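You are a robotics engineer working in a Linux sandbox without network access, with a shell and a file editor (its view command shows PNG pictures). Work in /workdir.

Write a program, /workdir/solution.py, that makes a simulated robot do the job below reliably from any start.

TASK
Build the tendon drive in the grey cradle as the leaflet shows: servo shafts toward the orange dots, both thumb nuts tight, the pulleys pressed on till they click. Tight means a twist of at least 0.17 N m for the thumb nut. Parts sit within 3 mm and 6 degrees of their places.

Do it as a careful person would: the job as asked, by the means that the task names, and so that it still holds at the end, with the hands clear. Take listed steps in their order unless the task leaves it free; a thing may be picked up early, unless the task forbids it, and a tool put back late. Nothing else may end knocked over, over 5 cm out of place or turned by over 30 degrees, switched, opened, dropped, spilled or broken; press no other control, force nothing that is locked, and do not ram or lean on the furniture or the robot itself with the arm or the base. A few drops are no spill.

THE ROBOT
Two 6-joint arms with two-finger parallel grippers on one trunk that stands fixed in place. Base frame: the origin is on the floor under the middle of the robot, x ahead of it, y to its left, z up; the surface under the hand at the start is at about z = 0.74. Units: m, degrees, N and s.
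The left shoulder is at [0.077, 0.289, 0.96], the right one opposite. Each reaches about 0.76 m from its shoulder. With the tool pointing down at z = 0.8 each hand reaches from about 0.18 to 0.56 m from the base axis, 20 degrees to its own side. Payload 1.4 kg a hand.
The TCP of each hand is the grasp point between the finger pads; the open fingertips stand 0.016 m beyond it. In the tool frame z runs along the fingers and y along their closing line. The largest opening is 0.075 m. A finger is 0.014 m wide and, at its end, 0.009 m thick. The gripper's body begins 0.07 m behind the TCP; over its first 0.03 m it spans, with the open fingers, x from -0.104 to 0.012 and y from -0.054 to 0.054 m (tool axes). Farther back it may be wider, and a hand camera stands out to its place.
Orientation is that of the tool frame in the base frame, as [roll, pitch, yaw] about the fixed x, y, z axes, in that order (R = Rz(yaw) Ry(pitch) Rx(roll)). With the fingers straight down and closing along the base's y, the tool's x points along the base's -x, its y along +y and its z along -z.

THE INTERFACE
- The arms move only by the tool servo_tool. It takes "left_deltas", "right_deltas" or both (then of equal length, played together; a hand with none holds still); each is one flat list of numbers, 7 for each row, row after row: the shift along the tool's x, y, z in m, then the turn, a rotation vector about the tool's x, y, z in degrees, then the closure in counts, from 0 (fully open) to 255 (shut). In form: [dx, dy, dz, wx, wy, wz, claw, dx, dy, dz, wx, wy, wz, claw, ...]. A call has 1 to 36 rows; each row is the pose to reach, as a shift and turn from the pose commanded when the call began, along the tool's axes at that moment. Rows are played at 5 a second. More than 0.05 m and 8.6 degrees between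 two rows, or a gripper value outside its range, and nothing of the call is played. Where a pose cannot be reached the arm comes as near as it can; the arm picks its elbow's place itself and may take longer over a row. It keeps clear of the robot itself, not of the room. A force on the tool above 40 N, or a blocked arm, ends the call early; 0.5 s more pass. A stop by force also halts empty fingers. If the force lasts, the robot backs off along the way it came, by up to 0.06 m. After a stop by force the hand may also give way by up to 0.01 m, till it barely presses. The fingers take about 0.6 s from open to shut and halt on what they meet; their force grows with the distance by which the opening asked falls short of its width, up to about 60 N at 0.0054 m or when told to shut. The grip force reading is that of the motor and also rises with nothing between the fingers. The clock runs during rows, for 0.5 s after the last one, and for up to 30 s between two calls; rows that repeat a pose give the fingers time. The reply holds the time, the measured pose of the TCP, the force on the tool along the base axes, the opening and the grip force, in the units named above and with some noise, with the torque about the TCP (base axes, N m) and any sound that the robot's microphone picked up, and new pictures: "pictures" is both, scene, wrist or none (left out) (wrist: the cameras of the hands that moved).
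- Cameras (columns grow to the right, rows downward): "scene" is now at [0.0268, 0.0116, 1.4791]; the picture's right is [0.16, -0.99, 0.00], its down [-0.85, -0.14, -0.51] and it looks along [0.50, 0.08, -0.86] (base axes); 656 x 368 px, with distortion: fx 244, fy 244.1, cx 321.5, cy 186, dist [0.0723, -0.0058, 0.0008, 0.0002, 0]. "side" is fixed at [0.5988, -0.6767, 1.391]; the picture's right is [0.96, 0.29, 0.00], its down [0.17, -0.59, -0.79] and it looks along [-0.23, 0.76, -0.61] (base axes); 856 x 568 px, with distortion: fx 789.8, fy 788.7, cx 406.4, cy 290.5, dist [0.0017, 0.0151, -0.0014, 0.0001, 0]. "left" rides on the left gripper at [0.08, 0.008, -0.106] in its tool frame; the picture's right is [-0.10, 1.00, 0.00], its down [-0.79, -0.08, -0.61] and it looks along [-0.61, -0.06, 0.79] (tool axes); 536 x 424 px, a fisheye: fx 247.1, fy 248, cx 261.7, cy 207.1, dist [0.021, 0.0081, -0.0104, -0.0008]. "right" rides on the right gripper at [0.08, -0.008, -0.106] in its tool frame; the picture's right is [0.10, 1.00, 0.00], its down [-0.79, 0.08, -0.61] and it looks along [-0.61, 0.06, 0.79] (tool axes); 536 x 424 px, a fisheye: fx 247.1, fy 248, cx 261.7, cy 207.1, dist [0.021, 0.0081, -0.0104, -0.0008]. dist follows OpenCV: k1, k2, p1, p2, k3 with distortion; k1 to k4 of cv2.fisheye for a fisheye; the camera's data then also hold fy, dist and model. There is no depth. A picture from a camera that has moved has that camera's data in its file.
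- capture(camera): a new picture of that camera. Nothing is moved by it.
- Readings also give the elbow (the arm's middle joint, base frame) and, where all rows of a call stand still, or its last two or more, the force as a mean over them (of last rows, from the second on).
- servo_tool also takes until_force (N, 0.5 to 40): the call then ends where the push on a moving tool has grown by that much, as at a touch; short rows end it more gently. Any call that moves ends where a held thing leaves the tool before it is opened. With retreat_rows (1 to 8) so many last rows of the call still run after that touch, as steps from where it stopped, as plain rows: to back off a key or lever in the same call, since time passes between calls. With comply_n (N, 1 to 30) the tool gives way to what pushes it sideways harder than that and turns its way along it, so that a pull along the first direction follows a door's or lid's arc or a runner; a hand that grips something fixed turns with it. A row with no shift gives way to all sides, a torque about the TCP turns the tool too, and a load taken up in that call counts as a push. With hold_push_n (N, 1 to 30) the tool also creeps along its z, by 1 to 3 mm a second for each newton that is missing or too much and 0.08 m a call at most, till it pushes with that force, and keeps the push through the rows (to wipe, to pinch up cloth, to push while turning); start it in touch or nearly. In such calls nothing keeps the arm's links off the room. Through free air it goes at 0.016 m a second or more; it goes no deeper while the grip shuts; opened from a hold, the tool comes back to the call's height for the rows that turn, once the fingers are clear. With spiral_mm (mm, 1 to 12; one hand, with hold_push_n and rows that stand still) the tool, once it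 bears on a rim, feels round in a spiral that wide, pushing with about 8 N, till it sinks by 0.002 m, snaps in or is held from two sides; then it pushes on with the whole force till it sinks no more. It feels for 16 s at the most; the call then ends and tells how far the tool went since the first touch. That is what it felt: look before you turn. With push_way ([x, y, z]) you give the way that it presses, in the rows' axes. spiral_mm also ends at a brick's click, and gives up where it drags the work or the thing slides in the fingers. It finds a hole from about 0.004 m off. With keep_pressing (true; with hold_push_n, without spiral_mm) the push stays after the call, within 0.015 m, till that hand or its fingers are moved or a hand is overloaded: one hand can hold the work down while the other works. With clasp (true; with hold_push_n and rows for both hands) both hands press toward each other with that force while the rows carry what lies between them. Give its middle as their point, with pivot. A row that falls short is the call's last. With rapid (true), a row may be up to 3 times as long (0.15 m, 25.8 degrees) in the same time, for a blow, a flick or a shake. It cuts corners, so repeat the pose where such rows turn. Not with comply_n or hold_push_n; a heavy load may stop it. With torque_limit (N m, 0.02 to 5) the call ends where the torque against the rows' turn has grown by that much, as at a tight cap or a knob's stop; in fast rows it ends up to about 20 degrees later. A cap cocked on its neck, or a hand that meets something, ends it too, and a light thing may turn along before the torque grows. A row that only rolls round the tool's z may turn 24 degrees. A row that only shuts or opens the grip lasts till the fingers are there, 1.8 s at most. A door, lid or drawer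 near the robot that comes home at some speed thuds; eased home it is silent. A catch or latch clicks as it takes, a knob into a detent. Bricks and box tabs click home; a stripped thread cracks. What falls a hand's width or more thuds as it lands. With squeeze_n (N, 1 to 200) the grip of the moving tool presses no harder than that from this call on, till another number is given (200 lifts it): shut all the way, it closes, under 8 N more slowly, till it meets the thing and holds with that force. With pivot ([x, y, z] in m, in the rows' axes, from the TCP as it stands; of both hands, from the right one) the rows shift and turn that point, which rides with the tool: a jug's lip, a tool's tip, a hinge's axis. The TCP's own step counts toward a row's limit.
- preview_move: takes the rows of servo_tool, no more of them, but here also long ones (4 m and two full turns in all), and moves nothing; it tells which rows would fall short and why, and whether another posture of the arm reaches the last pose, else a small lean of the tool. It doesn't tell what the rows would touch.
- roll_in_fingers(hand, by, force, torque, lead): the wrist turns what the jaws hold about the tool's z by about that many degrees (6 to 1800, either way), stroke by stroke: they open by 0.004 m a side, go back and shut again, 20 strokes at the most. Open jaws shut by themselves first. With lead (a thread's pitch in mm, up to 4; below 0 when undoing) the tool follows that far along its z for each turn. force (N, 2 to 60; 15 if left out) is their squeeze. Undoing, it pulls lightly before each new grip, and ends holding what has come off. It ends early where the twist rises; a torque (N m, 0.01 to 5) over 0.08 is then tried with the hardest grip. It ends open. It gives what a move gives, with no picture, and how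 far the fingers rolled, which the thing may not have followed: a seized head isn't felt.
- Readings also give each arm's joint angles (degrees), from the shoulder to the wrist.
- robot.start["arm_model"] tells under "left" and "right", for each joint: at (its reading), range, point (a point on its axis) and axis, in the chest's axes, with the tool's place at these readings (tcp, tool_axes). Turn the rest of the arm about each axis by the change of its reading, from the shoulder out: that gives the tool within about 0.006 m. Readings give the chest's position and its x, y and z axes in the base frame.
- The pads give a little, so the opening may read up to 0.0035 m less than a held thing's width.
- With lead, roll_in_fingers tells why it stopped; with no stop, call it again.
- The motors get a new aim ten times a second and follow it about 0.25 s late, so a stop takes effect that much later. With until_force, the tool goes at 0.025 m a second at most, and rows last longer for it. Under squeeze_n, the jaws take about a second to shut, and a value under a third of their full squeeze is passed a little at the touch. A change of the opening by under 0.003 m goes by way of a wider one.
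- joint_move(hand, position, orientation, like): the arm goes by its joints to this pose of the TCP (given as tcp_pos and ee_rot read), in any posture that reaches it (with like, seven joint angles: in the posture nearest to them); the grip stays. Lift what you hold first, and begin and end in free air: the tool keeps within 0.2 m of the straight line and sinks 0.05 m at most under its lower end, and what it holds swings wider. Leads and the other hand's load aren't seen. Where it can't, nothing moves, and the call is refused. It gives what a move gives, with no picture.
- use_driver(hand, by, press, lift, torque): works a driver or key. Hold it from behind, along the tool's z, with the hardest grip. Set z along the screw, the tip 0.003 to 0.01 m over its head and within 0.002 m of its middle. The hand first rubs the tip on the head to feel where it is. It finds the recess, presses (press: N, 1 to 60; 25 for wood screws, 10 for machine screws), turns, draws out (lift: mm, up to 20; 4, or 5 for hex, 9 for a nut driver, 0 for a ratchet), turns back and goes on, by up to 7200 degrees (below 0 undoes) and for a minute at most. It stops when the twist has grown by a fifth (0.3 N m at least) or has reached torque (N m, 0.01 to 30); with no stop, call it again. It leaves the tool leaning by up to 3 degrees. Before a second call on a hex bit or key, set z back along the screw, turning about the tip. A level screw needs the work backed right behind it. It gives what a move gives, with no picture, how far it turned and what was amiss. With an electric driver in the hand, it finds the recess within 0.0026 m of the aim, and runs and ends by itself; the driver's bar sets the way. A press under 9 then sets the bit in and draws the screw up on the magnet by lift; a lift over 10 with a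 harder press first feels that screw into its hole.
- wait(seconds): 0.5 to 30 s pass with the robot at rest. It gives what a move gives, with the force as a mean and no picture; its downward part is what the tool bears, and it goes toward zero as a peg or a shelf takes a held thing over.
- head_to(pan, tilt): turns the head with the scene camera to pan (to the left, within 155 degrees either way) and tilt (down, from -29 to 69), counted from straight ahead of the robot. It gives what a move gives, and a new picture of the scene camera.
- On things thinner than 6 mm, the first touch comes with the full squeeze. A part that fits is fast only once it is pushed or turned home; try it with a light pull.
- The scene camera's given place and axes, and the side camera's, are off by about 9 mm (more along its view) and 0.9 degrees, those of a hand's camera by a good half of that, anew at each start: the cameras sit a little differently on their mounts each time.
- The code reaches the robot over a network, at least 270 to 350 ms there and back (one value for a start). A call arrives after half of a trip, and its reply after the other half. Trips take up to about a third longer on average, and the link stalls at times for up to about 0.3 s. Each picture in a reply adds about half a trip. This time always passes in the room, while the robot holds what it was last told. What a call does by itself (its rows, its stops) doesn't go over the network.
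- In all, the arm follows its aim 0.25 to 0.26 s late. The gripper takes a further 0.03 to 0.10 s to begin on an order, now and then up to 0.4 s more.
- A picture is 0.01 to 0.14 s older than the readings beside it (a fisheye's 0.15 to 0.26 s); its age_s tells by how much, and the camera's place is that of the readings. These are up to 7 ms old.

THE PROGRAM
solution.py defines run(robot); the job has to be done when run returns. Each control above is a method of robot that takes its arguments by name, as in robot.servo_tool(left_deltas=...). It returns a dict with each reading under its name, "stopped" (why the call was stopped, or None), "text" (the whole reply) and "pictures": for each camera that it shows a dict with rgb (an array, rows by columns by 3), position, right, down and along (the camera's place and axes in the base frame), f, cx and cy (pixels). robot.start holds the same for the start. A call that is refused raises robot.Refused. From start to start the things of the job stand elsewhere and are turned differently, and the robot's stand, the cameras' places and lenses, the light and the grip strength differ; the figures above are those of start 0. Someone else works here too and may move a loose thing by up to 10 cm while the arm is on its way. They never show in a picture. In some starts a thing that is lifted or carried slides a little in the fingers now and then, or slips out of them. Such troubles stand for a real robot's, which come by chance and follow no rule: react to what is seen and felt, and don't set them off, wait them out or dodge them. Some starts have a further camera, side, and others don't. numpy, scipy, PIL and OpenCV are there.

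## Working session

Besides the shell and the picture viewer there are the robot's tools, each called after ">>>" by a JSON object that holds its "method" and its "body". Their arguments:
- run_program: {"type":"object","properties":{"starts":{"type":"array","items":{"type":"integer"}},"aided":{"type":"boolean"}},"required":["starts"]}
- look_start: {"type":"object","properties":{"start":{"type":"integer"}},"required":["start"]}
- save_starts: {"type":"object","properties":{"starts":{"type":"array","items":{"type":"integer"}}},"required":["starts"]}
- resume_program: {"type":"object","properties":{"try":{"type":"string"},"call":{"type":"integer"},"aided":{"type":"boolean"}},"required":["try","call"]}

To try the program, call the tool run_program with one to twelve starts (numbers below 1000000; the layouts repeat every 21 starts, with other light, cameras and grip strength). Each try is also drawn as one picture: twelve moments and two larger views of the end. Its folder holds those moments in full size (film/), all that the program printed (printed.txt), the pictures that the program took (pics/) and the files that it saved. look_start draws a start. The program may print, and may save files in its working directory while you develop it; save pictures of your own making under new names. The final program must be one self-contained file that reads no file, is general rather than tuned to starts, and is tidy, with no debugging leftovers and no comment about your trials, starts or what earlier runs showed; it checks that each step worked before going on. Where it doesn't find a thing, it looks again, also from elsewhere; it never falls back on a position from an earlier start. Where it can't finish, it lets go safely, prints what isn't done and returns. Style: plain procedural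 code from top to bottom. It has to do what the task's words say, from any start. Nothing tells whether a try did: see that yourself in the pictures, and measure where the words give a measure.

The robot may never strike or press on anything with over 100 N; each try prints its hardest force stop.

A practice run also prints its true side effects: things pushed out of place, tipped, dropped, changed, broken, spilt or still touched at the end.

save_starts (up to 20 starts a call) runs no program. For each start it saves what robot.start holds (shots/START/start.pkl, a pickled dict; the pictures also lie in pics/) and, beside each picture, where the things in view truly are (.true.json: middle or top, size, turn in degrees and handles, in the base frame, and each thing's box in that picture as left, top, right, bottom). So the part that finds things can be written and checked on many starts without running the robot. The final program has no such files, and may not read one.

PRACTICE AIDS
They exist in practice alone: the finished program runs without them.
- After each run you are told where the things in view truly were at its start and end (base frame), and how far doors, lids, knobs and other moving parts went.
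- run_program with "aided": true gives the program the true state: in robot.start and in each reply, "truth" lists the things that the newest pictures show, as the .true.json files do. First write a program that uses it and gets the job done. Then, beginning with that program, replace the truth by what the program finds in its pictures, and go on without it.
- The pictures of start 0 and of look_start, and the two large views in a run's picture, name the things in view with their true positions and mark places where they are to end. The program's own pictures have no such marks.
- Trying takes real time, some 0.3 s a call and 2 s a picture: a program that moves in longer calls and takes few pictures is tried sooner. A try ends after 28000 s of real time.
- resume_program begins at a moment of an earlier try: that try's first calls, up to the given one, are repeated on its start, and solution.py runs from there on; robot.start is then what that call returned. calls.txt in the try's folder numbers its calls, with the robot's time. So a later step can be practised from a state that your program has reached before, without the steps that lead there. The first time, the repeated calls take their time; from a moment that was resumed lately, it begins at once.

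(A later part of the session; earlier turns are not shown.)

View /workdir/tmp/a.png

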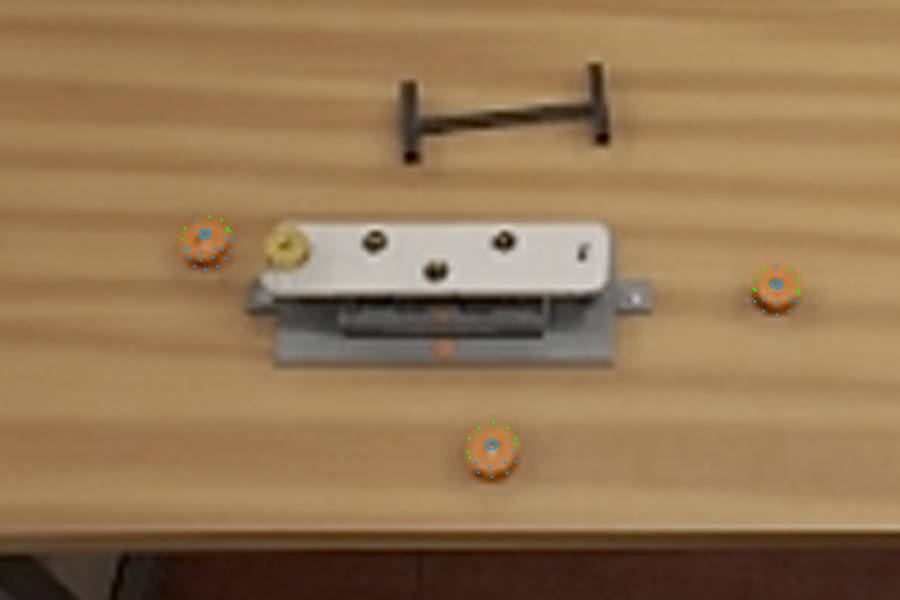

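```bash
cd /workdir; ls; ls dev dev/src; wc -l dev/src/*; cat dev/src/3_vision*
```

```text
dev
pics
runs
shots
solution.py
start0
tmp
dev:
base.py
build.py
bundle.py
bundle2.py
devtail.py
e1.py
e2.py
e3.py
ed.py
embed.py
exp_lib.py
lib.py
models.py
n.sh
rl.py
s.py
shapes_param.py
src
src_v022
src_v024
src_v027
src_v029
src_v030
src_v032
src_v035
src_v037
src_v039
src_v040
sv.py
tools.py
vis.py
vtools.py
x1.py
x10.py
x11.py
x12.py
x13.py
x14.py
x15.py
x2.py
x3.py
x4.py
x5.py
x6.py
x7.py
x8.py
x9.py

dev/src:
1_geometry.py
2_shapes.py
3_vision.py
4_planning.py
5_arms.py
6_survey.py
7_handling.py
8_run.py
  117 dev/src/1_geometry.py
  141 dev/src/2_shapes.py
  323 dev/src/3_vision.py
  214 dev/src/4_planning.py
  219 dev/src/5_arms.py
  209 dev/src/6_survey.py
  380 dev/src/7_handling.py
   90 dev/src/8_run.py
 1693 total

# ---------------------------------------------------------------- pictures

FINGER_OUTLINE = np.array([[8.7, 20.8, -49.8], [8.2, 15.2, -35], [8.2, 9, -20.1], [7.5, 6.6, -12.2], [7.8, 4, 1.7], [7.6, 2, 13.7], [6, 1, 16],
                           [5.2, -0.1, 15.4], [-3.7, -0.2, 14.9], [-15.3, -0.5, 0.7], [-31.6, 0.4, -18.7], [-48.4, 1.6, -36.5]]) / 1e3


def contrast_table():
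    """For each pair of tints, the mix of red, green and blue that rises by one from the first to the second and heeds shade
    little. A fourth number lets any change of colour count at the top of brass, which mirrors what is over it."""
    tints = TINTS.reshape(-1, 3)
    table = np.zeros((len(tints), len(tints), 4))
    for (a, one), (b, other) in itertools.product(enumerate(tints), repeat=2):
        if np.linalg.norm(other - one) > 50:
            mix = np.linalg.solve(300 * np.eye(3) + 0.06 * (np.outer(one, one) + np.outer(other, other)), other - one)
            table[a, b] = *mix / (mix @ (other - one)), 0.007 * (2 * BRASS + 1 in (a, b))
    return table


CONTRAST = contrast_table()


def view_of(picture):
    """A picture with its colours balanced on the wood of the table, each pixel's paint, the lens and the camera's pose."""
    rgb = picture["rgb"].astype(np.float32)
    red, green, blue = rgb.transpose(2, 0, 1)
    wood = (red > 1.15 * green) & (red < 1.75 * green) & (green > 1.2 * blue) & (red > 70)
    if wood.sum() > 500:
        rgb *= TINTS[WOOD, 1] / np.median(rgb[wood], 0)
    red, green, blue = cv2.GaussianBlur(rgb, (0, 0), 0.7).transpose(2, 0, 1)
    total = red + green + blue + 15
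    warm, ruddy = (red - blue) / total, (red + blue - 2 * green) / total
    paint = np.select([(warm > 0.3) & (ruddy > np.interp(total, (230, 370), (0.09, 0.0))),
                       (warm > 0.07) & (ruddy < -0.08) | (warm > 0.34) & (total > 100) & (total < 300),
                       total < 190, (warm < 0.13) & (total > 500), warm < 0.13], [ORANGE, BRASS, BLACK, WHITE, GREY], WOOD)
    clear = np.zeros(paint.shape, np.uint8)
    clear[4:-4, 4:-4] = 1
    if picture["model"] == "fisheye":
        rows, columns = np.indices(paint.shape)
        clear[np.hypot(columns - picture["cx"], rows - picture["cy"]) > 1.04 * picture["f"]] = 0
    axes = Rotation.from_matrix(np.column_stack([picture["right"], picture["down"], picture["along"]])).as_matrix()
    return {"rgb": rgb, "paint": paint.astype(np.uint8), "clear": clear, "pose": frame(picture["position"], axes),
            "lens": {key: picture[key] for key in ("f", "fy", "cx", "cy", "dist", "model")}}


def project(view, points):
    """The pixels of points."""
    lens, k = view["lens"], view["lens"]["dist"]
    x, y, z = np.moveaxis((points - view["pose"][:3, 3]) @ view["pose"][:3, :3], -1, 0)
    if lens["model"] == "fisheye":
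        off = np.hypot(x, y) + 1e-12
        angle = np.arctan2(off, z)
        square = np.minimum(angle * angle, 1.7)
        scale = angle * (1 + square * (k[0] + square * (k[1] + square * (k[2] + square * k[3])))) / off
        u, v = x * scale, y * scale
    else:
        x, y = x / np.maximum(z, 0.01), y / np.maximum(z, 0.01)
        square = np.minimum(x * x + y * y, 4.0)
        scale = 1 + square * (k[0] + square * (k[1] + square * k[4]))
        u = x * scale + 2 * k[2] * x * y + k[3] * (square + 2 * x * x)
        v = y * scale + k[2] * (square + 2 * y * y) + 2 * k[3] * x * y
    return np.stack([lens["f"] * u + lens["cx"], lens["fy"] * v + lens["cy"]], -1)


def pixels_at(image, spots):
    """What an image holds at the nearest pixels; zero outside it."""
    column, row = np.moveaxis(np.rint(spots).astype(int), -1, 0)
    inside = (row >= 0) & (row < image.shape[0]) & (column >= 0) & (column < image.shape[1])
    return image[row * inside, column * inside] * inside


def hide_fingers(view, mount, gap):
    """Marks the pixels that the camera's own gripper covers."""
    one = np.vstack([[[9, 28, -62], [9, 27, -52]], FINGER_OUTLINE * 1e3]) / 1e3 + [0, gap / 2, 0]
    rim = project(dict(view, pose=mount), np.vstack([one, one[::-1] * [1, -1, 1]]))
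    rows = view["clear"].shape[0]
    cover = cv2.fillPoly(np.zeros_like(view["clear"]), [np.rint(np.vstack([rim, [rim[-1, 0], rows], [rim[0, 0], rows]])).astype(np.int32)], 1)
    view["clear"] = view["clear"] * (1 - cv2.dilate(cover, np.ones((7, 7), np.uint8)))


# ---------------------------------------------------------------- fitting shapes to a picture

RADII, WIDE_RADII = (5, 3, 2, 2), (8, 5, 3, 2, 2)  # how many pixels away an edge is sought in each round of a fit


def edges_of(view, thing, others, pixels=3.0):
    """The edges of a thing that the camera should see: their points on the thing, normals in the picture, colour mixes and weights."""
    eye, pose, f = view["pose"][:3, 3], thing["pose"], view["lens"]["f"]
    own_eye = carry(inv(pose), eye)
    own, ways = outline(SHAPES[thing["kind"]], own_eye, pixels * np.linalg.norm(own_eye) / f)
    keep = pixels_at(view["clear"], project(view, carry(pose, own))) > 0
    own, points, ways = own[keep], carry(pose, own[keep]), ways[keep] @ pose[:3, :3].T
    spot, reach = project(view, points), np.linalg.norm(points - eye, axis=1)
    rays = (points - eye) / reach[:, None]
    aside = np.cross(rays, ways)
    slant = np.linalg.norm(aside, axis=1)
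    aside /= slant[:, None] + 1e-9
    along = project(view, points + 1e-4 * ways) - spot
    normal = along[:, ::-1] * [1, -1] / (np.linalg.norm(along, axis=1)[:, None] + 1e-12)
    normal *= np.sign(((project(view, points + 1e-4 * aside) - spot) * normal).sum(1))[:, None]
    fan = np.concatenate([rays + aside * k / f for k in (0, -0.4, 0.4, -2.5, 2.5)])
    depth, tint = (found.reshape(5, -1) for found in cast([thing] + without(others, thing), eye, fan))
    mix = CONTRAST[tint[1], tint[2]]
    weight = np.where((tint[1] == tint[3]) & (tint[2] == tint[4]), 1.0, 0.3) * np.where(tint[1] // 2 == tint[2] // 2, 0.6, 1.0)
    keep = (depth[0] > reach - 0.0006) & (slant > 0.25) & (depth[1:3].min(0) < reach + 0.004) & mix.any(1)
    return own[keep], normal[keep], mix[keep], weight[keep]


def find_edges(view, spot, normal, mix, radius):
    """How far along its normal each edge really lies, in pixels, and how clear it is there, from 0 to 1."""
    steps = np.arange(-radius - 1.5, radius + 1.6, 0.5)
    profile = 0
    for slide in (-1.0, 0.0, 1.0):
        at = (spot + slide * normal[:, ::-1] * [1, -1])[:, None] + steps[:, None] * normal[:, None]
        profile = profile + cv2.remap(view["rgb"], at.astype(np.float32), None, cv2.INTER_LINEAR, borderMode=cv2.BORDER_REPLICATE) / 3
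    change = (profile[:, 4:] + profile[:, 3:-1] - profile[:, 1:-3] - profile[:, :-4]) / 2
    rise = np.maximum(np.einsum("nkc,nc->nk", change, mix[:, :3]), np.linalg.norm(change, axis=2) * mix[:, 3:])
    left, middle, right, steps = rise[:, :-2], rise[:, 1:-1], rise[:, 2:], steps[3:-3]
    peaks = np.where((middle >= left) & (middle > right) & (middle > 0), middle, 0)
    best = np.arange(len(spot)), (np.minimum(peaks, 0.5) * np.exp(-0.8 * (steps / radius) ** 2)).argmax(1)
    between_steps = np.clip((right[best] - left[best]) / (2 * middle[best] - left[best] - right[best] + 1e-9), -1, 1)
    return steps[best[1]] + 0.25 * between_steps, np.clip(peaks[best] / 0.22, 0, 1) ** 2


def slopes(view, points, normal, about):
    """How each edge moves along its normal in the picture as its point is shifted along and turned round the axes of a frame."""
    spot = project(view, points)
    pull = np.column_stack([((project(view, points + 1e-5 * axis) - spot) * normal).sum(1) / 1e-5 for axis in about[:3, :3].T])
    return np.hstack([pull, np.cross(carry(inv(about), points), pull)])


def fit(views, thing, others, about, spread, radii=RADII):
    """Moves a thing till its edges lie on those in the pictures. It is expected to stay within `spread` (three shifts
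    in mm, three turns) along the axes of the frame `about`. Gives the thing as found, with the share of edges met."""
    stiffness = np.diag(1 / np.concatenate([np.array(spread[:3]) / 1e3, np.radians(spread[3:])]) ** 2)
    step, found, others = np.zeros(6), dict(thing, share=0.0), without(others, thing)
    for radius in radii:
        rows = []
        for view in views:
            own, normal, mix, weight = edges_of(view, found, others)
            points = carry(found["pose"], own)
            if len(points) >= 6:
                slope, sight = slopes(view, points, normal, about), (points.mean(0) - view["pose"][:3, 3]) @ about[:3, :3]
                if thing["kind"] in SMALL:  # its size in the picture doesn't tell how far off it is
                    slope[:, :3] -= np.outer(slope[:, :3] @ sight, sight) / (sight @ sight)
                rows.append((*find_edges(view, project(view, points), normal, mix, radius), weight, slope))
        if not rows:
            return dict(thing, share=0.0)
        (off, clarity, weight, slope), change = map(np.concatenate, zip(*rows)), np.zeros(6)
        for _ in range(5):
            trust = min(2, 50 * len(rows) / weight.sum()) * weight * clarity / (1 + (3 * (off - slope @ change) / radius) ** 2)
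            change = np.linalg.solve(slope.T @ (slope * trust[:, None]) + stiffness, slope.T @ (trust * off) - stiffness @ step)
        step = step + change
        found = dict(thing, pose=about @ frame(step[:3], rot(step[3:])) @ inv(about) @ thing["pose"],
                     share=(weight * clarity * (np.abs(off - slope @ change) < 1.0)).sum() / weight.sum())
    return found


def search(view, thing, others, reach, yaws, blur):
    """Slides and turns a thing about the table; gives the pose where its edges answer the picture best."""
    if blur not in view:
        view[blur] = np.gradient(cv2.GaussianBlur(view["rgb"], (0, 0), blur), axis=(1, 0))
    step = blur * np.linalg.norm(thing["pose"][:3, 3] - view["pose"][:3, 3]) / view["lens"]["f"]
    steps = np.arange(-int(reach / step), int(reach / step) + 1) * step
    shifts = np.array([(x, y, 0) for x in steps for y in steps if np.hypot(x, y) <= reach])
    others, best = without(others, thing), (-9.0, thing["pose"])
    for yaw in yaws:
        pose = spun(thing["pose"], middle_of(thing), yaw)
        own, normal, mix, weight = edges_of(view, dict(thing, pose=pose), others, 2 * blur)
        if len(own) > 3:
            at = project(view, carry(pose, own)[:, None] + shifts).astype(np.float32)
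            rise = sum(np.einsum("nkc,nc->nk", cv2.remap(slope, at, None, cv2.INTER_LINEAR), mix[:, :3] * normal[:, [k]]) for k, slope in enumerate(view[blur]))
            score = weight @ np.clip(2.5 * blur * rise, -0.1, 0.6) / weight.sum()
            if score.max() > best[0]:
                best = score.max(), frame(shifts[score.argmax()]) @ pose
    return best[1]


def find_mount(mount, views):
    """Where a hand's camera sits on its tool, from the outline of the fingers in its pictures."""
    counts = np.maximum(2, np.linalg.norm(np.diff(FINGER_OUTLINE, axis=0), axis=1) // 0.0015).astype(int)
    ways = np.repeat(np.diff(FINGER_OUTLINE, axis=0), counts, 0)
    outer = np.repeat(FINGER_OUTLINE[:-1], counts, 0) + ways * np.concatenate([(np.arange(n) + 0.5) / n for n in counts])[:, None]
    stiffness, step = np.diag(1 / np.array([0.003, 0.003, 0.005, 0.005, 0.005, 0.005]) ** 2), np.zeros(6)
    for radius in (25, 20, 12, 8, 5, 4, 3, 2, 2):
        matrix, pull = stiffness.copy(), -stiffness @ step
        for view, side in itertools.product(views, (-1, 1)):
            view = dict(view, pose=mount @ frame(step[:3], rot(step[3:])))
            points = (outer + [0, view["gap"] / 2, 0]) * [1, side, 1]
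            spot = project(view, points)
            along = project(view, points + 1e-3 * ways * [1, side, 1]) - spot
            normal = along[:, ::-1] * [-side, side] / np.linalg.norm(along, axis=1)[:, None]
            off, clarity = find_edges(view, spot, normal, np.tile(CONTRAST[2 * BLACK, 2 * WOOD], (len(spot), 1)), radius)
            slope, trust = -slopes(view, points, normal, view["pose"]), 0.3 * clarity / (1 + (3 * off / radius) ** 2)
            matrix += slope.T @ (slope * trust[:, None])
            pull += slope.T @ (trust * off)
        step = step + np.linalg.solve(matrix, pull)
    return mount @ frame(step[:3], rot(step[3:]))


# ---------------------------------------------------------------- finding things

STEP = 0.004
GRID = np.stack(np.meshgrid(np.arange(0.16, 0.92, STEP), np.arange(-0.6, 0.64, STEP), [TABLE], indexing="ij"), -1)[:, :, 0]
LOOKS = {  # paints, half the footprint along x and y, the height at which it is taken, the height of the foot, headings to try
    "cradle": ((GREY, BLACK), (0.045, 0.1), 0.012, 0.0, 12), "plate": ((WHITE,), (0.023, 0.098), 0.019, REST_HEIGHT, 18),
    "servo": ((BLACK, GREY), (0.022, 0.014), 0.022, 0.0, 6), "nut": ((BRASS, WHITE), (0.012, 0.012), 0.009, 0.0, 1),
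    "pulley": ((ORANGE,), (0.013, 0.013), 0.009, 0.0, 1)}
ON_TABLE = (25, 25, 0.05, 0.01, 0.01, 15)
ON_TABLE_NEARBY = (15, 15, 1.2, 0.01, 0.01, 10)
ANYHOW = (15, 15, 15, 12, 12, 15)


def covered(view, things, points):
    """Whether one of the things lies in the line of sight to each point."""
    rays = points.reshape(-1, 3) - view["pose"][:3, 3]
    return (cast(things, view["pose"][:3, 3], rays)[0] < 9).reshape(points.shape[:-1])


def likely_places(view, kind, known, count, bare):
    """Poses on the table where a patch of the kind's paint and size lies on bare wood."""
    paints, half, height, foot, headings = LOOKS[kind]
    points = GRID + UP * height
    spots = project(view, points)
    clear = (pixels_at(view["clear"], spots) > 0) & ~covered(view, known, points)
    paint = pixels_at(view["paint"], spots)
    own, foreign = (np.isin(paint, paints) & clear).astype(np.float32), ((paint != WOOD) & clear).astype(np.float32)
    radius = int((np.hypot(*half) + 0.04) / STEP)
    window = np.moveaxis(np.mgrid[-radius:radius + 1, -radius:radius + 1], 0, -1) * STEP
    yaws, answers = np.arange(headings) * 180 / headings, []
    for yaw in yaws:
        beyond = (np.abs(window @ yawed(yaw)[:2, :2]) - half).max(-1)
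        inside, around = (beyond < 0).astype(np.float32), ((beyond > 0.01) & (beyond < 0.03)).astype(np.float32)
        seen = cv2.filter2D(clear.astype(np.float32), -1, around) + 0.1 * around.sum()
        answers.append(cv2.filter2D(own, -1, inside / inside.sum()) - 1.2 * cv2.filter2D(foreign, -1, around) / seen)
    answer, poses = np.max(answers, 0) * bare, []
    while len(poses) < count and answer.max() > 0.15:
        cell = np.unravel_index(answer.argmax(), answer.shape)
        poses.append(frame(GRID[cell] + UP * foot, yawed(yaws[np.argmax([each[cell] for each in answers])])))
        answer[np.linalg.norm(GRID - GRID[cell], axis=-1) < 1.3 * max(half)] = 0
    return poses


def faces_forward(view, thing):
    """Tells a thing from its half turn by the shaft, the holes or the dots; above zero if it lies as given."""
    marks, mix = {"servo": ([[10, 0, z] for z in (46, 48, 49.4)], (0.5, 0.5, -1)),
                  "plate": ([[10 * end, y, 4.5] for end, y in POCKETS], (0, 0, -1)),
                  "cradle": ([[38.4 * end, y, 6] for end, y in POCKETS] + [[26.3 * end, y, 24] for end, y in POCKETS], (1, 0, -1))}[thing["kind"]]
    spots = project(view, carry(thing["pose"], np.array([marks, np.multiply(marks, [-1, -1, 1])]) / 1e3))
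    level = cv2.remap(view["rgb"], spots.astype(np.float32), None, cv2.INTER_LINEAR) @ mix
    return ((level[0] - level[1]) * pixels_at(view["clear"], spots).min(0)).mean()


def shows_underside(view, thing):
    """Above zero if a round part that lies flat shows the nut's hub, or the pulley's bore in place of its screw."""
    top = carry(thing["pose"], UP * BOUNDS[thing["kind"]]["hi"])
    angles = np.arctan2(*(view["pose"][:3, 3] - top)[1::-1]) + np.linspace(-0.7, 0.7, 9)
    rings = top + np.arange(22)[:, None, None] / 2e3 * np.stack([np.cos(angles), np.sin(angles), 0 * angles], -1)
    red, green, blue = cv2.remap(view["rgb"], project(view, rings).astype(np.float32), None, cv2.INTER_LINEAR).mean(1).T + 1
    if thing["kind"] == "pulley":
        return 0.22 - blue[:3].mean() / red[14:20].mean()
    return max(min(green[10:k].max(), green[k + 1:].max()) / green[k] for k in range(11, 21)) - 1.02


def locate(view, thing, others, reach, turn, spread=ON_TABLE):
    """Looks for a thing within reach and turn of its pose. Gives it as found, with the share of its edges that were met."""
    size = np.linalg.norm(BOUNDS[thing["kind"]]["hi"][:2])
    pixel = np.linalg.norm(thing["pose"][:3, 3] - view["pose"][:3, 3]) / view["lens"]["f"]
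    blur = 1.0 if pixel > 0.002 else 2.0 if size < 0.05 else 3.0
    steps = 0 if thing["kind"] in ROUND and abs(thing["pose"][2, 2]) > 0.9 else int(np.ceil(turn / min(12, np.degrees(3 * blur * pixel / size))))
    others = without(others, thing)
    found = dict(thing, pose=search(view, thing, others, reach, np.linspace(-turn, turn, 2 * steps + 1) * (steps > 0), blur))
    return fit([view], found, others, frame(middle_of(found)), spread, (4 * blur, 3 * blur, 2 * blur, 3, 2, 2))


def recognize(view, thing, others, reach, spread):
    """Like locate, for a thing of which it isn't known which end is which."""
    found = locate(view, thing, others, reach, 90 if thing["kind"] == "servo" else 10, spread)
    if thing["kind"] not in ROUND and faces_forward(view, found) < 0:
        found["pose"] = found["pose"] @ frame(turn=yawed(180))
    return locate(view, found, without(others, thing), 0.0, 0, spread)


def levelled(thing):
    """The part set exactly upright on the table, or the plate on its rest, if it stands nearly so; else marked as perched."""
    pose = thing["pose"]
    foot = TABLE + REST_HEIGHT * (thing["kind"] == "plate" and pose[2, 3] > TABLE + REST_HEIGHT / 2)
    if pose[2, 2] > np.cos(np.radians(2)) and abs(pose[2, 3] - foot) < 0.007:
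        return dict(thing, pose=frame([*pose[:2, 3], foot], yawed(yaw_of(pose))))
    return dict(thing, perched=True)


def identify(view, thing, others, drop):
    """Recognizes a loose part from nearby. If it doesn't look upright, or one of its kind has left the fingers
    at the pose `drop`, all ways to lie are tried."""
    kind, others = thing["kind"], without(others, thing)
    spot = frame([*middle_of(thing)[:2], TABLE], yawed(yaw_of(thing["pose"])))
    tries = [recognize(view, thing_at(kind, spot) if any(thing["fall"]) else thing, others, 0.02, ON_TABLE_NEARBY)]
    if drop is not None or tries[0]["share"] < 0.7 or kind in ROUND and shows_underside(view, tries[0]) > 0.1:
        tries += [locate(view, thing_at(kind, spot @ lying(kind, fall), fall), others, 0.035, 180) for fall in FALLS[kind]]
        tries += [recognize(view, thing_at(kind, raised(spot, height)), others, 0.025, (15, 15, 8, 5, 5, 10))
                  for height in (0, REST_HEIGHT) if kind == "plate"]
    note("    lies", [round(each["share"], 2) for each in tries], kind in ROUND and round(shows_underside(view, tries[0]), 2))  # dev
    found = max(tries, key=lambda each: each["share"] + 0.05 * (each is tries[0]))
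    if kind in ROUND and found["fall"] != ON_EDGE:
        found = max(tries[::2], key=lambda each: each["share"] + (shows_underside(view, tries[0]) - 0.05) * any(each["fall"]))
    if found["fall"] == ON_EDGE:  # it shows few clear edges then, and its two faces look alike
        found["share"] += 0.12
        if drop is not None and found["pose"][:3, 2] @ drop[:3, 2] < -0.5:
            found["pose"] = spun(found["pose"], middle_of(found), 180)
    if kind == "nut" and recognize(view, thing_at("pulley", spot), others, 0.02, ON_TABLE_NEARBY)["share"] > found["share"] + 0.1:
        found["share"] = 0.0
    return found if any(found["fall"]) else levelled(found)


def find(view, kind, known, count, bare=1.0):
    """The things of a kind that the head's picture shows on the bare table besides the known ones, the clearest first."""
    found = [recognize(view, thing_at(kind, pose), known, 0.016, ON_TABLE) for pose in likely_places(view, kind, known, count + 2, bare)]
    kept = []
    for thing in sorted(found, key=lambda thing: -thing["share"]):
        if all(apart(thing["pose"], other["pose"])[0] > 0.018 for other in kept):
            kept.append(thing)
    return kept[:count]
```

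```bash
cd /workdir; cat dev/src/6_survey*; cat tmp/t81.py
```

```text
# ---------------------------------------------------------------- getting one's bearings

OFFSET_SPREAD = np.array([1.0, 1.5, 1.5, 2.0, 1.5, 3.5])
GAZES = ((0, 56), (20, 50), (-20, 62), (0, 42))  # the head's pan and tilt
SURE, DOUBTFUL = 0.55, 0.4  # the share of its edges that a thing must show to be taken for real: anywhere, and where it is expected


def head_view(job, pan, tilt):
    """A picture from the head with both arms out of its way; once the cradle's place is known, the camera's is set by it."""
    make_way(job)
    view = view_of(job["robot"].head_to(pan=pan, tilt=tilt)["pictures"]["scene"])
    if job["built"]:
        cradle = job["built"][0]
        view["pose"] = cradle["pose"] @ inv(job["first guess"]) @ view["pose"]
        seen = locate(view, cradle, job["built"], 0.03, 3)
        view["pose"] = cradle["pose"] @ inv(seen["pose"]) @ view["pose"]
    return view


def ground_in(view, known):
    """The heights of what bounds the bare table: pale boards and walls are tall, other things low, the floor nothing."""
    paint = pixels_at(view["paint"], project(view, GRID))
    rough = cv2.morphologyEx(((paint != WOOD) & ~covered(view, known, GRID)).astype(np.uint8), cv2.MORPH_CLOSE, np.ones((5, 5), np.uint8))
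    rough = cv2.morphologyEx(rough, cv2.MORPH_OPEN, np.ones((21, 21), np.uint8)) > 0
    floor = np.cumsum(~rough, 0) == 0
    pale = rough & (cv2.blur((rough & np.isin(paint, (WHITE, GREY))).astype(np.float32), (21, 21)) > 0.25)
    tall = np.minimum(3.5 * STEP * np.cumsum(pale, 0), 0.4) * pale
    return cv2.dilate(np.maximum(tall, np.where(floor, 1e-5, 0.04) * rough).astype(np.float32), np.ones((3, 5), np.uint8))


def solve_offsets(job, sights):
    """The joints' offsets and the cradle's place that agree best with how the hand cameras saw the cradle."""
    def cradle_at(guess):
        return frame([*guess[:2], TABLE], yawed(guess[2]))

    def misses(guess):
        rows = [guess[3:] / np.tile(OFFSET_SPREAD, 2), (guess[:3] - first) / [0.02, 0.02, 2]]
        for number, joints, seen in sights:
            arm = job["arms"][number]
            miss = inv(cradle_at(guess)) @ pose_at(arm["hand"], joints + guess[3:].reshape(2, 6)[number]) @ arm["mount"] @ seen
            rows += [miss[:3, 3] / 0.0008, np.degrees(rotvec(miss)) / 0.25]
        return np.concatenate(rows)

    first = np.array([*job["first guess"][:2, 3], yaw_of(job["first guess"])])
    best = least_squares(misses, [*first, *np.zeros(12)], x_scale=[0.01, 0.01] + [1] * 13, loss="soft_l1", f_scale=2)
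    job["built"][0]["pose"] = cradle_at(best.x)
    for arm, offsets in zip(job["arms"], best.x[3:].reshape(2, 6)):
        arm["offsets"] = offsets
    note("  solved", mm(best.x[:2]), np.round(best.x[2:], 1), "worst", np.round(np.abs(best.fun[15:]).max(), 1))  # dev


def calibrate(job):
    """Finds the cradle, and lets each hand look at it from three sides."""
    job["built"] = []
    for gaze in GAZES:
        found = find(head_view(job, *gaze), "cradle", [], 1)
        if found and found[0]["share"] > 0.45:
            break
    else:
        raise Setback("the cradle was not found")
    job["built"], job["first guess"], sights = found, found[0]["pose"], []
    for number, arm in enumerate(job["arms"]):
        given, views = arm["mount"], []
        for share in (0.5, 0.0, 1.0, 0.25, 0.75):
            poses = viewpoints(job, arm, job["built"][0]["pose"][:3, 3] + 0.02 * UP, 0.11)
            if not poses or sum(sight[0] == number for sight in sights) == 3:
                break
            travel(arm, poses[round(share * (len(poses) - 1))])
            views.append(look(arm))
            arm["mount"] = find_mount(given, views)
            view = dict(views[-1], pose=tool_of(arm) @ arm["mount"])
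            seen = locate(view, job["built"][0], [], 0.07, 12, (20, 20, 20, 5, 5, 8))
            seen = fit([view], seen, [], seen["pose"], (20, 20, 20, 5, 5, 8))
            note(arm["hand"], "cradle", round(seen["share"], 2), mm(seen["pose"][:3, 3] - job["built"][0]["pose"][:3, 3]))  # dev
            show("cradle", view, [seen])  # dev
            if seen["share"] > SURE:
                sights.append((number, joints_for(arm["hand"], read_pose(arm["reply"], arm["hand"])), inv(view["pose"]) @ seen["pose"]))
                solve_offsets(job, sights)
        park(arm)
    job["arms"] = [arm for number, arm in enumerate(job["arms"]) if sum(sight[0] == number for sight in sights) > 1]
    if not job["arms"]:
        raise Setback("the hand cameras did not find the cradle")


def missing(job, kind):
    """The places for this kind of part that are still empty, by their numbers."""
    taken = [thing["place"] for thing in job["built"] if thing["kind"] == kind]
    return {number: place for number, place in enumerate(PLACES[kind]) if number not in taken}


def loose_of(job, kind):
    return [thing for thing in job["loose"] if thing["kind"] == kind]


def bare_table(job, kind):
    """Where a part may lie: on the table around the cradle and within reach, but not where a hand has looked for it in vain."""
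    bare = ((job["ground"] == 0) | (kind == "plate")) & (np.linalg.norm(GRID - job["built"][0]["pose"][:3, 3], axis=-1) < 0.48)
    bare &= np.any([np.linalg.norm(GRID - shoulder_of(hand), axis=-1) < 0.77 for hand in SIDE], axis=0)
    for point in job["in vain"][kind]:
        bare &= np.linalg.norm((GRID - point)[..., :2], axis=-1) > 0.015
    return bare


def survey(job, gaze):
    """Finds the loose parts in a picture from the head, and gives that. What a hand has measured stays if the head agrees."""
    view, loose = head_view(job, *gaze), [thing for thing in loose_of(job, "rest") if thing.get("bare")]
    for kind in ("plate", "servo", "pulley", "nut"):
        for thing in find(view, kind, job["built"] + loose, len(missing(job, kind)), bare_table(job, kind)) if missing(job, kind) else ():
            same = [old for old in loose_of(job, kind) if old.get("measured") and np.linalg.norm((middle_of(old) - middle_of(thing))[:2]) < 0.016]
            if same or thing["share"] > SURE:
                loose.append((same + [thing])[0])
        if kind == "plate" and not any(thing["kind"] == "rest" for thing in loose):
            loose += [thing_at("rest", raised(thing["pose"], -REST_HEIGHT)) for thing in loose]
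        if kind == "plate" and gaze == GAZES[0]:
            job["ground"] = ground_in(view, job["built"] + loose)
    job["loose"] = loose
    note("survey", [(thing["kind"][:2], *mm(middle_of(thing)[:2], 0), round(thing.get("share", 0), 2)) for thing in loose])  # dev
    show("survey", view, job["built"] + loose)  # dev
    return view


def sweep(job, kind, point):
    """Looks for a part around a point with a hand's camera."""
    arm = min(job["arms"], key=lambda arm: np.linalg.norm(shoulder_of(arm["hand"]) - point))
    view = look_at(job, point, arm, frame(turn=tool_turn(0, 0)))
    others, near = job["built"] + job["loose"], np.linalg.norm(GRID - point, axis=-1) < 0.15
    for pose in likely_places(view, kind, others, 2, bare_table(job, kind) & near) if view else ():
        found = identify(view, thing_at(kind, pose), others, job["drops"].get(kind))
        note("  sweep", mm(point[:2], 0), round(found["share"], 2), mm(middle_of(found)[:2], 0), found["fall"])  # dev
        show("sweep", view, [found], others)  # dev
        if found["share"] > SURE:
            job["loose"].append(dict(found, measured=True))
            return


def stray_in(views, kind, known, relief, point):
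    """The point in space, near a given one, where pictures show most of a kind's paint that the known things don't account for."""
    (paints, half, *_), near = LOOKS[kind], np.linalg.norm((GRID - point)[..., :2], axis=-1) < 0.15
    heights, amounts = np.arange(0.005, 0.065, 0.006), []
    for height in heights:
        points, strange = GRID[near] + height * UP, np.zeros(near.shape, np.float32)
        for view in views:
            spots, eye = project(view, points), view["pose"][:3, 3]
            paint, expected = pixels_at(view["paint"], spots), cast(known, eye, points - eye)[1] // 2
            strange[near] += np.isin(paint, paints) & (paint != expected) & (pixels_at(view["clear"], spots) > 0)
        amounts.append(cv2.GaussianBlur(strange ** 2 * (pixels_at(relief, cells_of(GRID)) < height), (0, 0), max(half) / STEP / 2))
    level, *cell = np.unravel_index(np.argmax(amounts), np.shape(amounts))
    return GRID[tuple(cell)] + heights[level] * UP


def soundness(thing, relief):
    """The share of a thing's edges that were met, less the share of it that would lie inside other things."""
    points = points_of(thing)
    return thing["share"] - (points[:, 2] - TABLE + 0.004 < pixels_at(relief, cells_of(points))).mean()


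def find_perched(views, kind, others, relief, point):
    """Fits a part that lies anyhow, on or against other things, to pictures from several sides."""
    tips = [(pitch, roll, 0) for pitch in (-15, 0, 15) for roll in (-35, 0, 35)] if kind == "plate" else [
        yawed(way) @ [0, tip, 0] for tip in range(0, 181, 30)
        for way in np.linspace(0, 360, 1 + int(11 * np.sin(np.radians(tip))) * (kind == "servo"), endpoint=False)]
    point, tries = stray_in(views, kind, others, relief, point), []
    for tip in tips:
        thing = thing_at(kind, frame(turn=rot(np.radians(tip))))
        thing["pose"] = frame(point - middle_of(thing)) @ thing["pose"]
        thing["pose"] = search(views[0], thing, others, *((0.04, range(0, 360, 8)) if kind == "plate" else (0.015, range(0, 360, 20))), 3.0)
        tries.append(fit(views, thing, others, frame(middle_of(thing)), ANYHOW, (12, 8, 5, 3)))
    tries = sorted(tries, key=lambda thing: soundness(thing, relief))[-6:]
    found = max((fit(views, thing, others, frame(middle_of(thing)), ANYHOW, WIDE_RADII) for thing in tries), key=lambda thing: soundness(thing, relief))
    return levelled(dict(found, fall=max([UPRIGHT] + FALLS[kind], key=lambda fall: lying(kind, fall)[2, :3] @ found["pose"][2, :3])))


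def rummage(job, kind, point):
    """Looks from three sides for a part that has not come to lie flat near a point. Gives it in a list, if it is there."""
    poses, arm = max(((viewpoints(job, arm, point, 0.12), arm) for arm in job["arms"]), key=lambda choice: len(choice[0]))
    if len(poses) < 3:
        return []
    make_way(job, arm)
    arm["opening"], others, views = 0.06, job["built"] + job["loose"], []
    for pose in poses[len(poses) // 2], poses[0], poses[-1]:
        travel(arm, pose)
        views.append(look_at_work(job, arm))
    found = find_perched(views, kind, others, relief_of(job["ground"], others), point)
    note("  rummage", round(found["share"], 2), mm(middle_of(found), 0), found["fall"], round(np.degrees(np.arccos(found["pose"][2, 2]))), found.get("perched"), truth_miss(arm, found))  # dev
    show("rummage", views[-1], [found], others)  # dev
    return [found] if found["share"] > 0.45 else []


def seek(job, kind):
    """The loose parts of a kind. While some are not accounted for, the head looks from other angles, and then
    the hands look where one was dropped, where the head saw something like one, and all round the cradle."""
    for gaze in GAZES:
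        view = survey(job, gaze)
        if len(loose_of(job, kind)) == len(missing(job, kind)):
            return loose_of(job, kind)
    if kind in job["drops"]:
        job["loose"] += rummage(job, kind, np.array([*job["drops"][kind][:2, 3], TABLE + 0.02]))
    points = [np.array([*job["drops"][kind][:2, 3], TABLE])] if kind in job["drops"] else []
    points += [pose[:3, 3] for pose in likely_places(view, kind, job["built"] + job["loose"], 2, bare_table(job, kind))]
    points += [carry(job["built"][0]["pose"], [x, y, 0]) for x in (0.08, -0.08, 0.22) for y in (0, 0.2, -0.2)]
    for point in points:
        if len(loose_of(job, kind)) < len(missing(job, kind)):
            sweep(job, kind, point)
    if not loose_of(job, kind):
        job["in vain"][kind] = []
        raise Setback(f"no {kind} was found")
    return loose_of(job, kind)
import sys;sys.path.insert(0,'/workdir/dev')
from lib import *
def pic(f):
    j=json.load(open(f+'.json'));return j,np.array(Image.open(f+'.png').convert('RGB'))
j,rgb=pic('/workdir/runs/041_start221/pics/420_scene');print(j)
p=dict(j,rgb=rgb);p.setdefault('f',j.get('fx'))
view=view_of(p)
cr=find(view,'cradle',[],1)
cr=locate(view,thing_at('cradle',frame([0.486,0.15,0.74])),[],0.04,5);print(cr['share'],cr['pose'][:3,3])
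built=[cr]+[thing_at(k,cr['pose']@q) for k in('servo','plate') for q in PLACES[k]]+[thing_at('nut',cr['pose']@PLACES['nut'][1])]
cr=locate(view,cr,built,0.03,3);built=[cr]+[thing_at(k,cr['pose']@q) for k in('servo','plate') for q in PLACES[k]]+[thing_at('nut',cr['pose']@PLACES['nut'][1])]
ground=ground_in(view,built)
job={'ground':ground,'built':built,'in vain':{k:[] for k in PLACES}}
pu=find(view,'pulley',built,3,bare_table(job,'pulley'));print([(mm(middle_of(t),0),round(t['share'],2)) for t in pu])
pu=[t for t in pu if t['share']>SURE]
for k in range(3):
    print('cand',[mm(q[:2,3],0) for q in likely_places(view,'nut',built+pu,3,bare_table(job,'nut'))])
    nu=find(view,'nut',built+pu,1,bare_table(job,'nut'));print([(mm(middle_of(t),0),round(t['share'],2)) for t in nu])
    job['in vain']['nut']+=[middle_of(t) for t in nu]
im=overlay(view,pu+nu,built,6,(900,600),at=cr['pose'][:3,3]);sheet([im],'a',1,1.0,[''])
```

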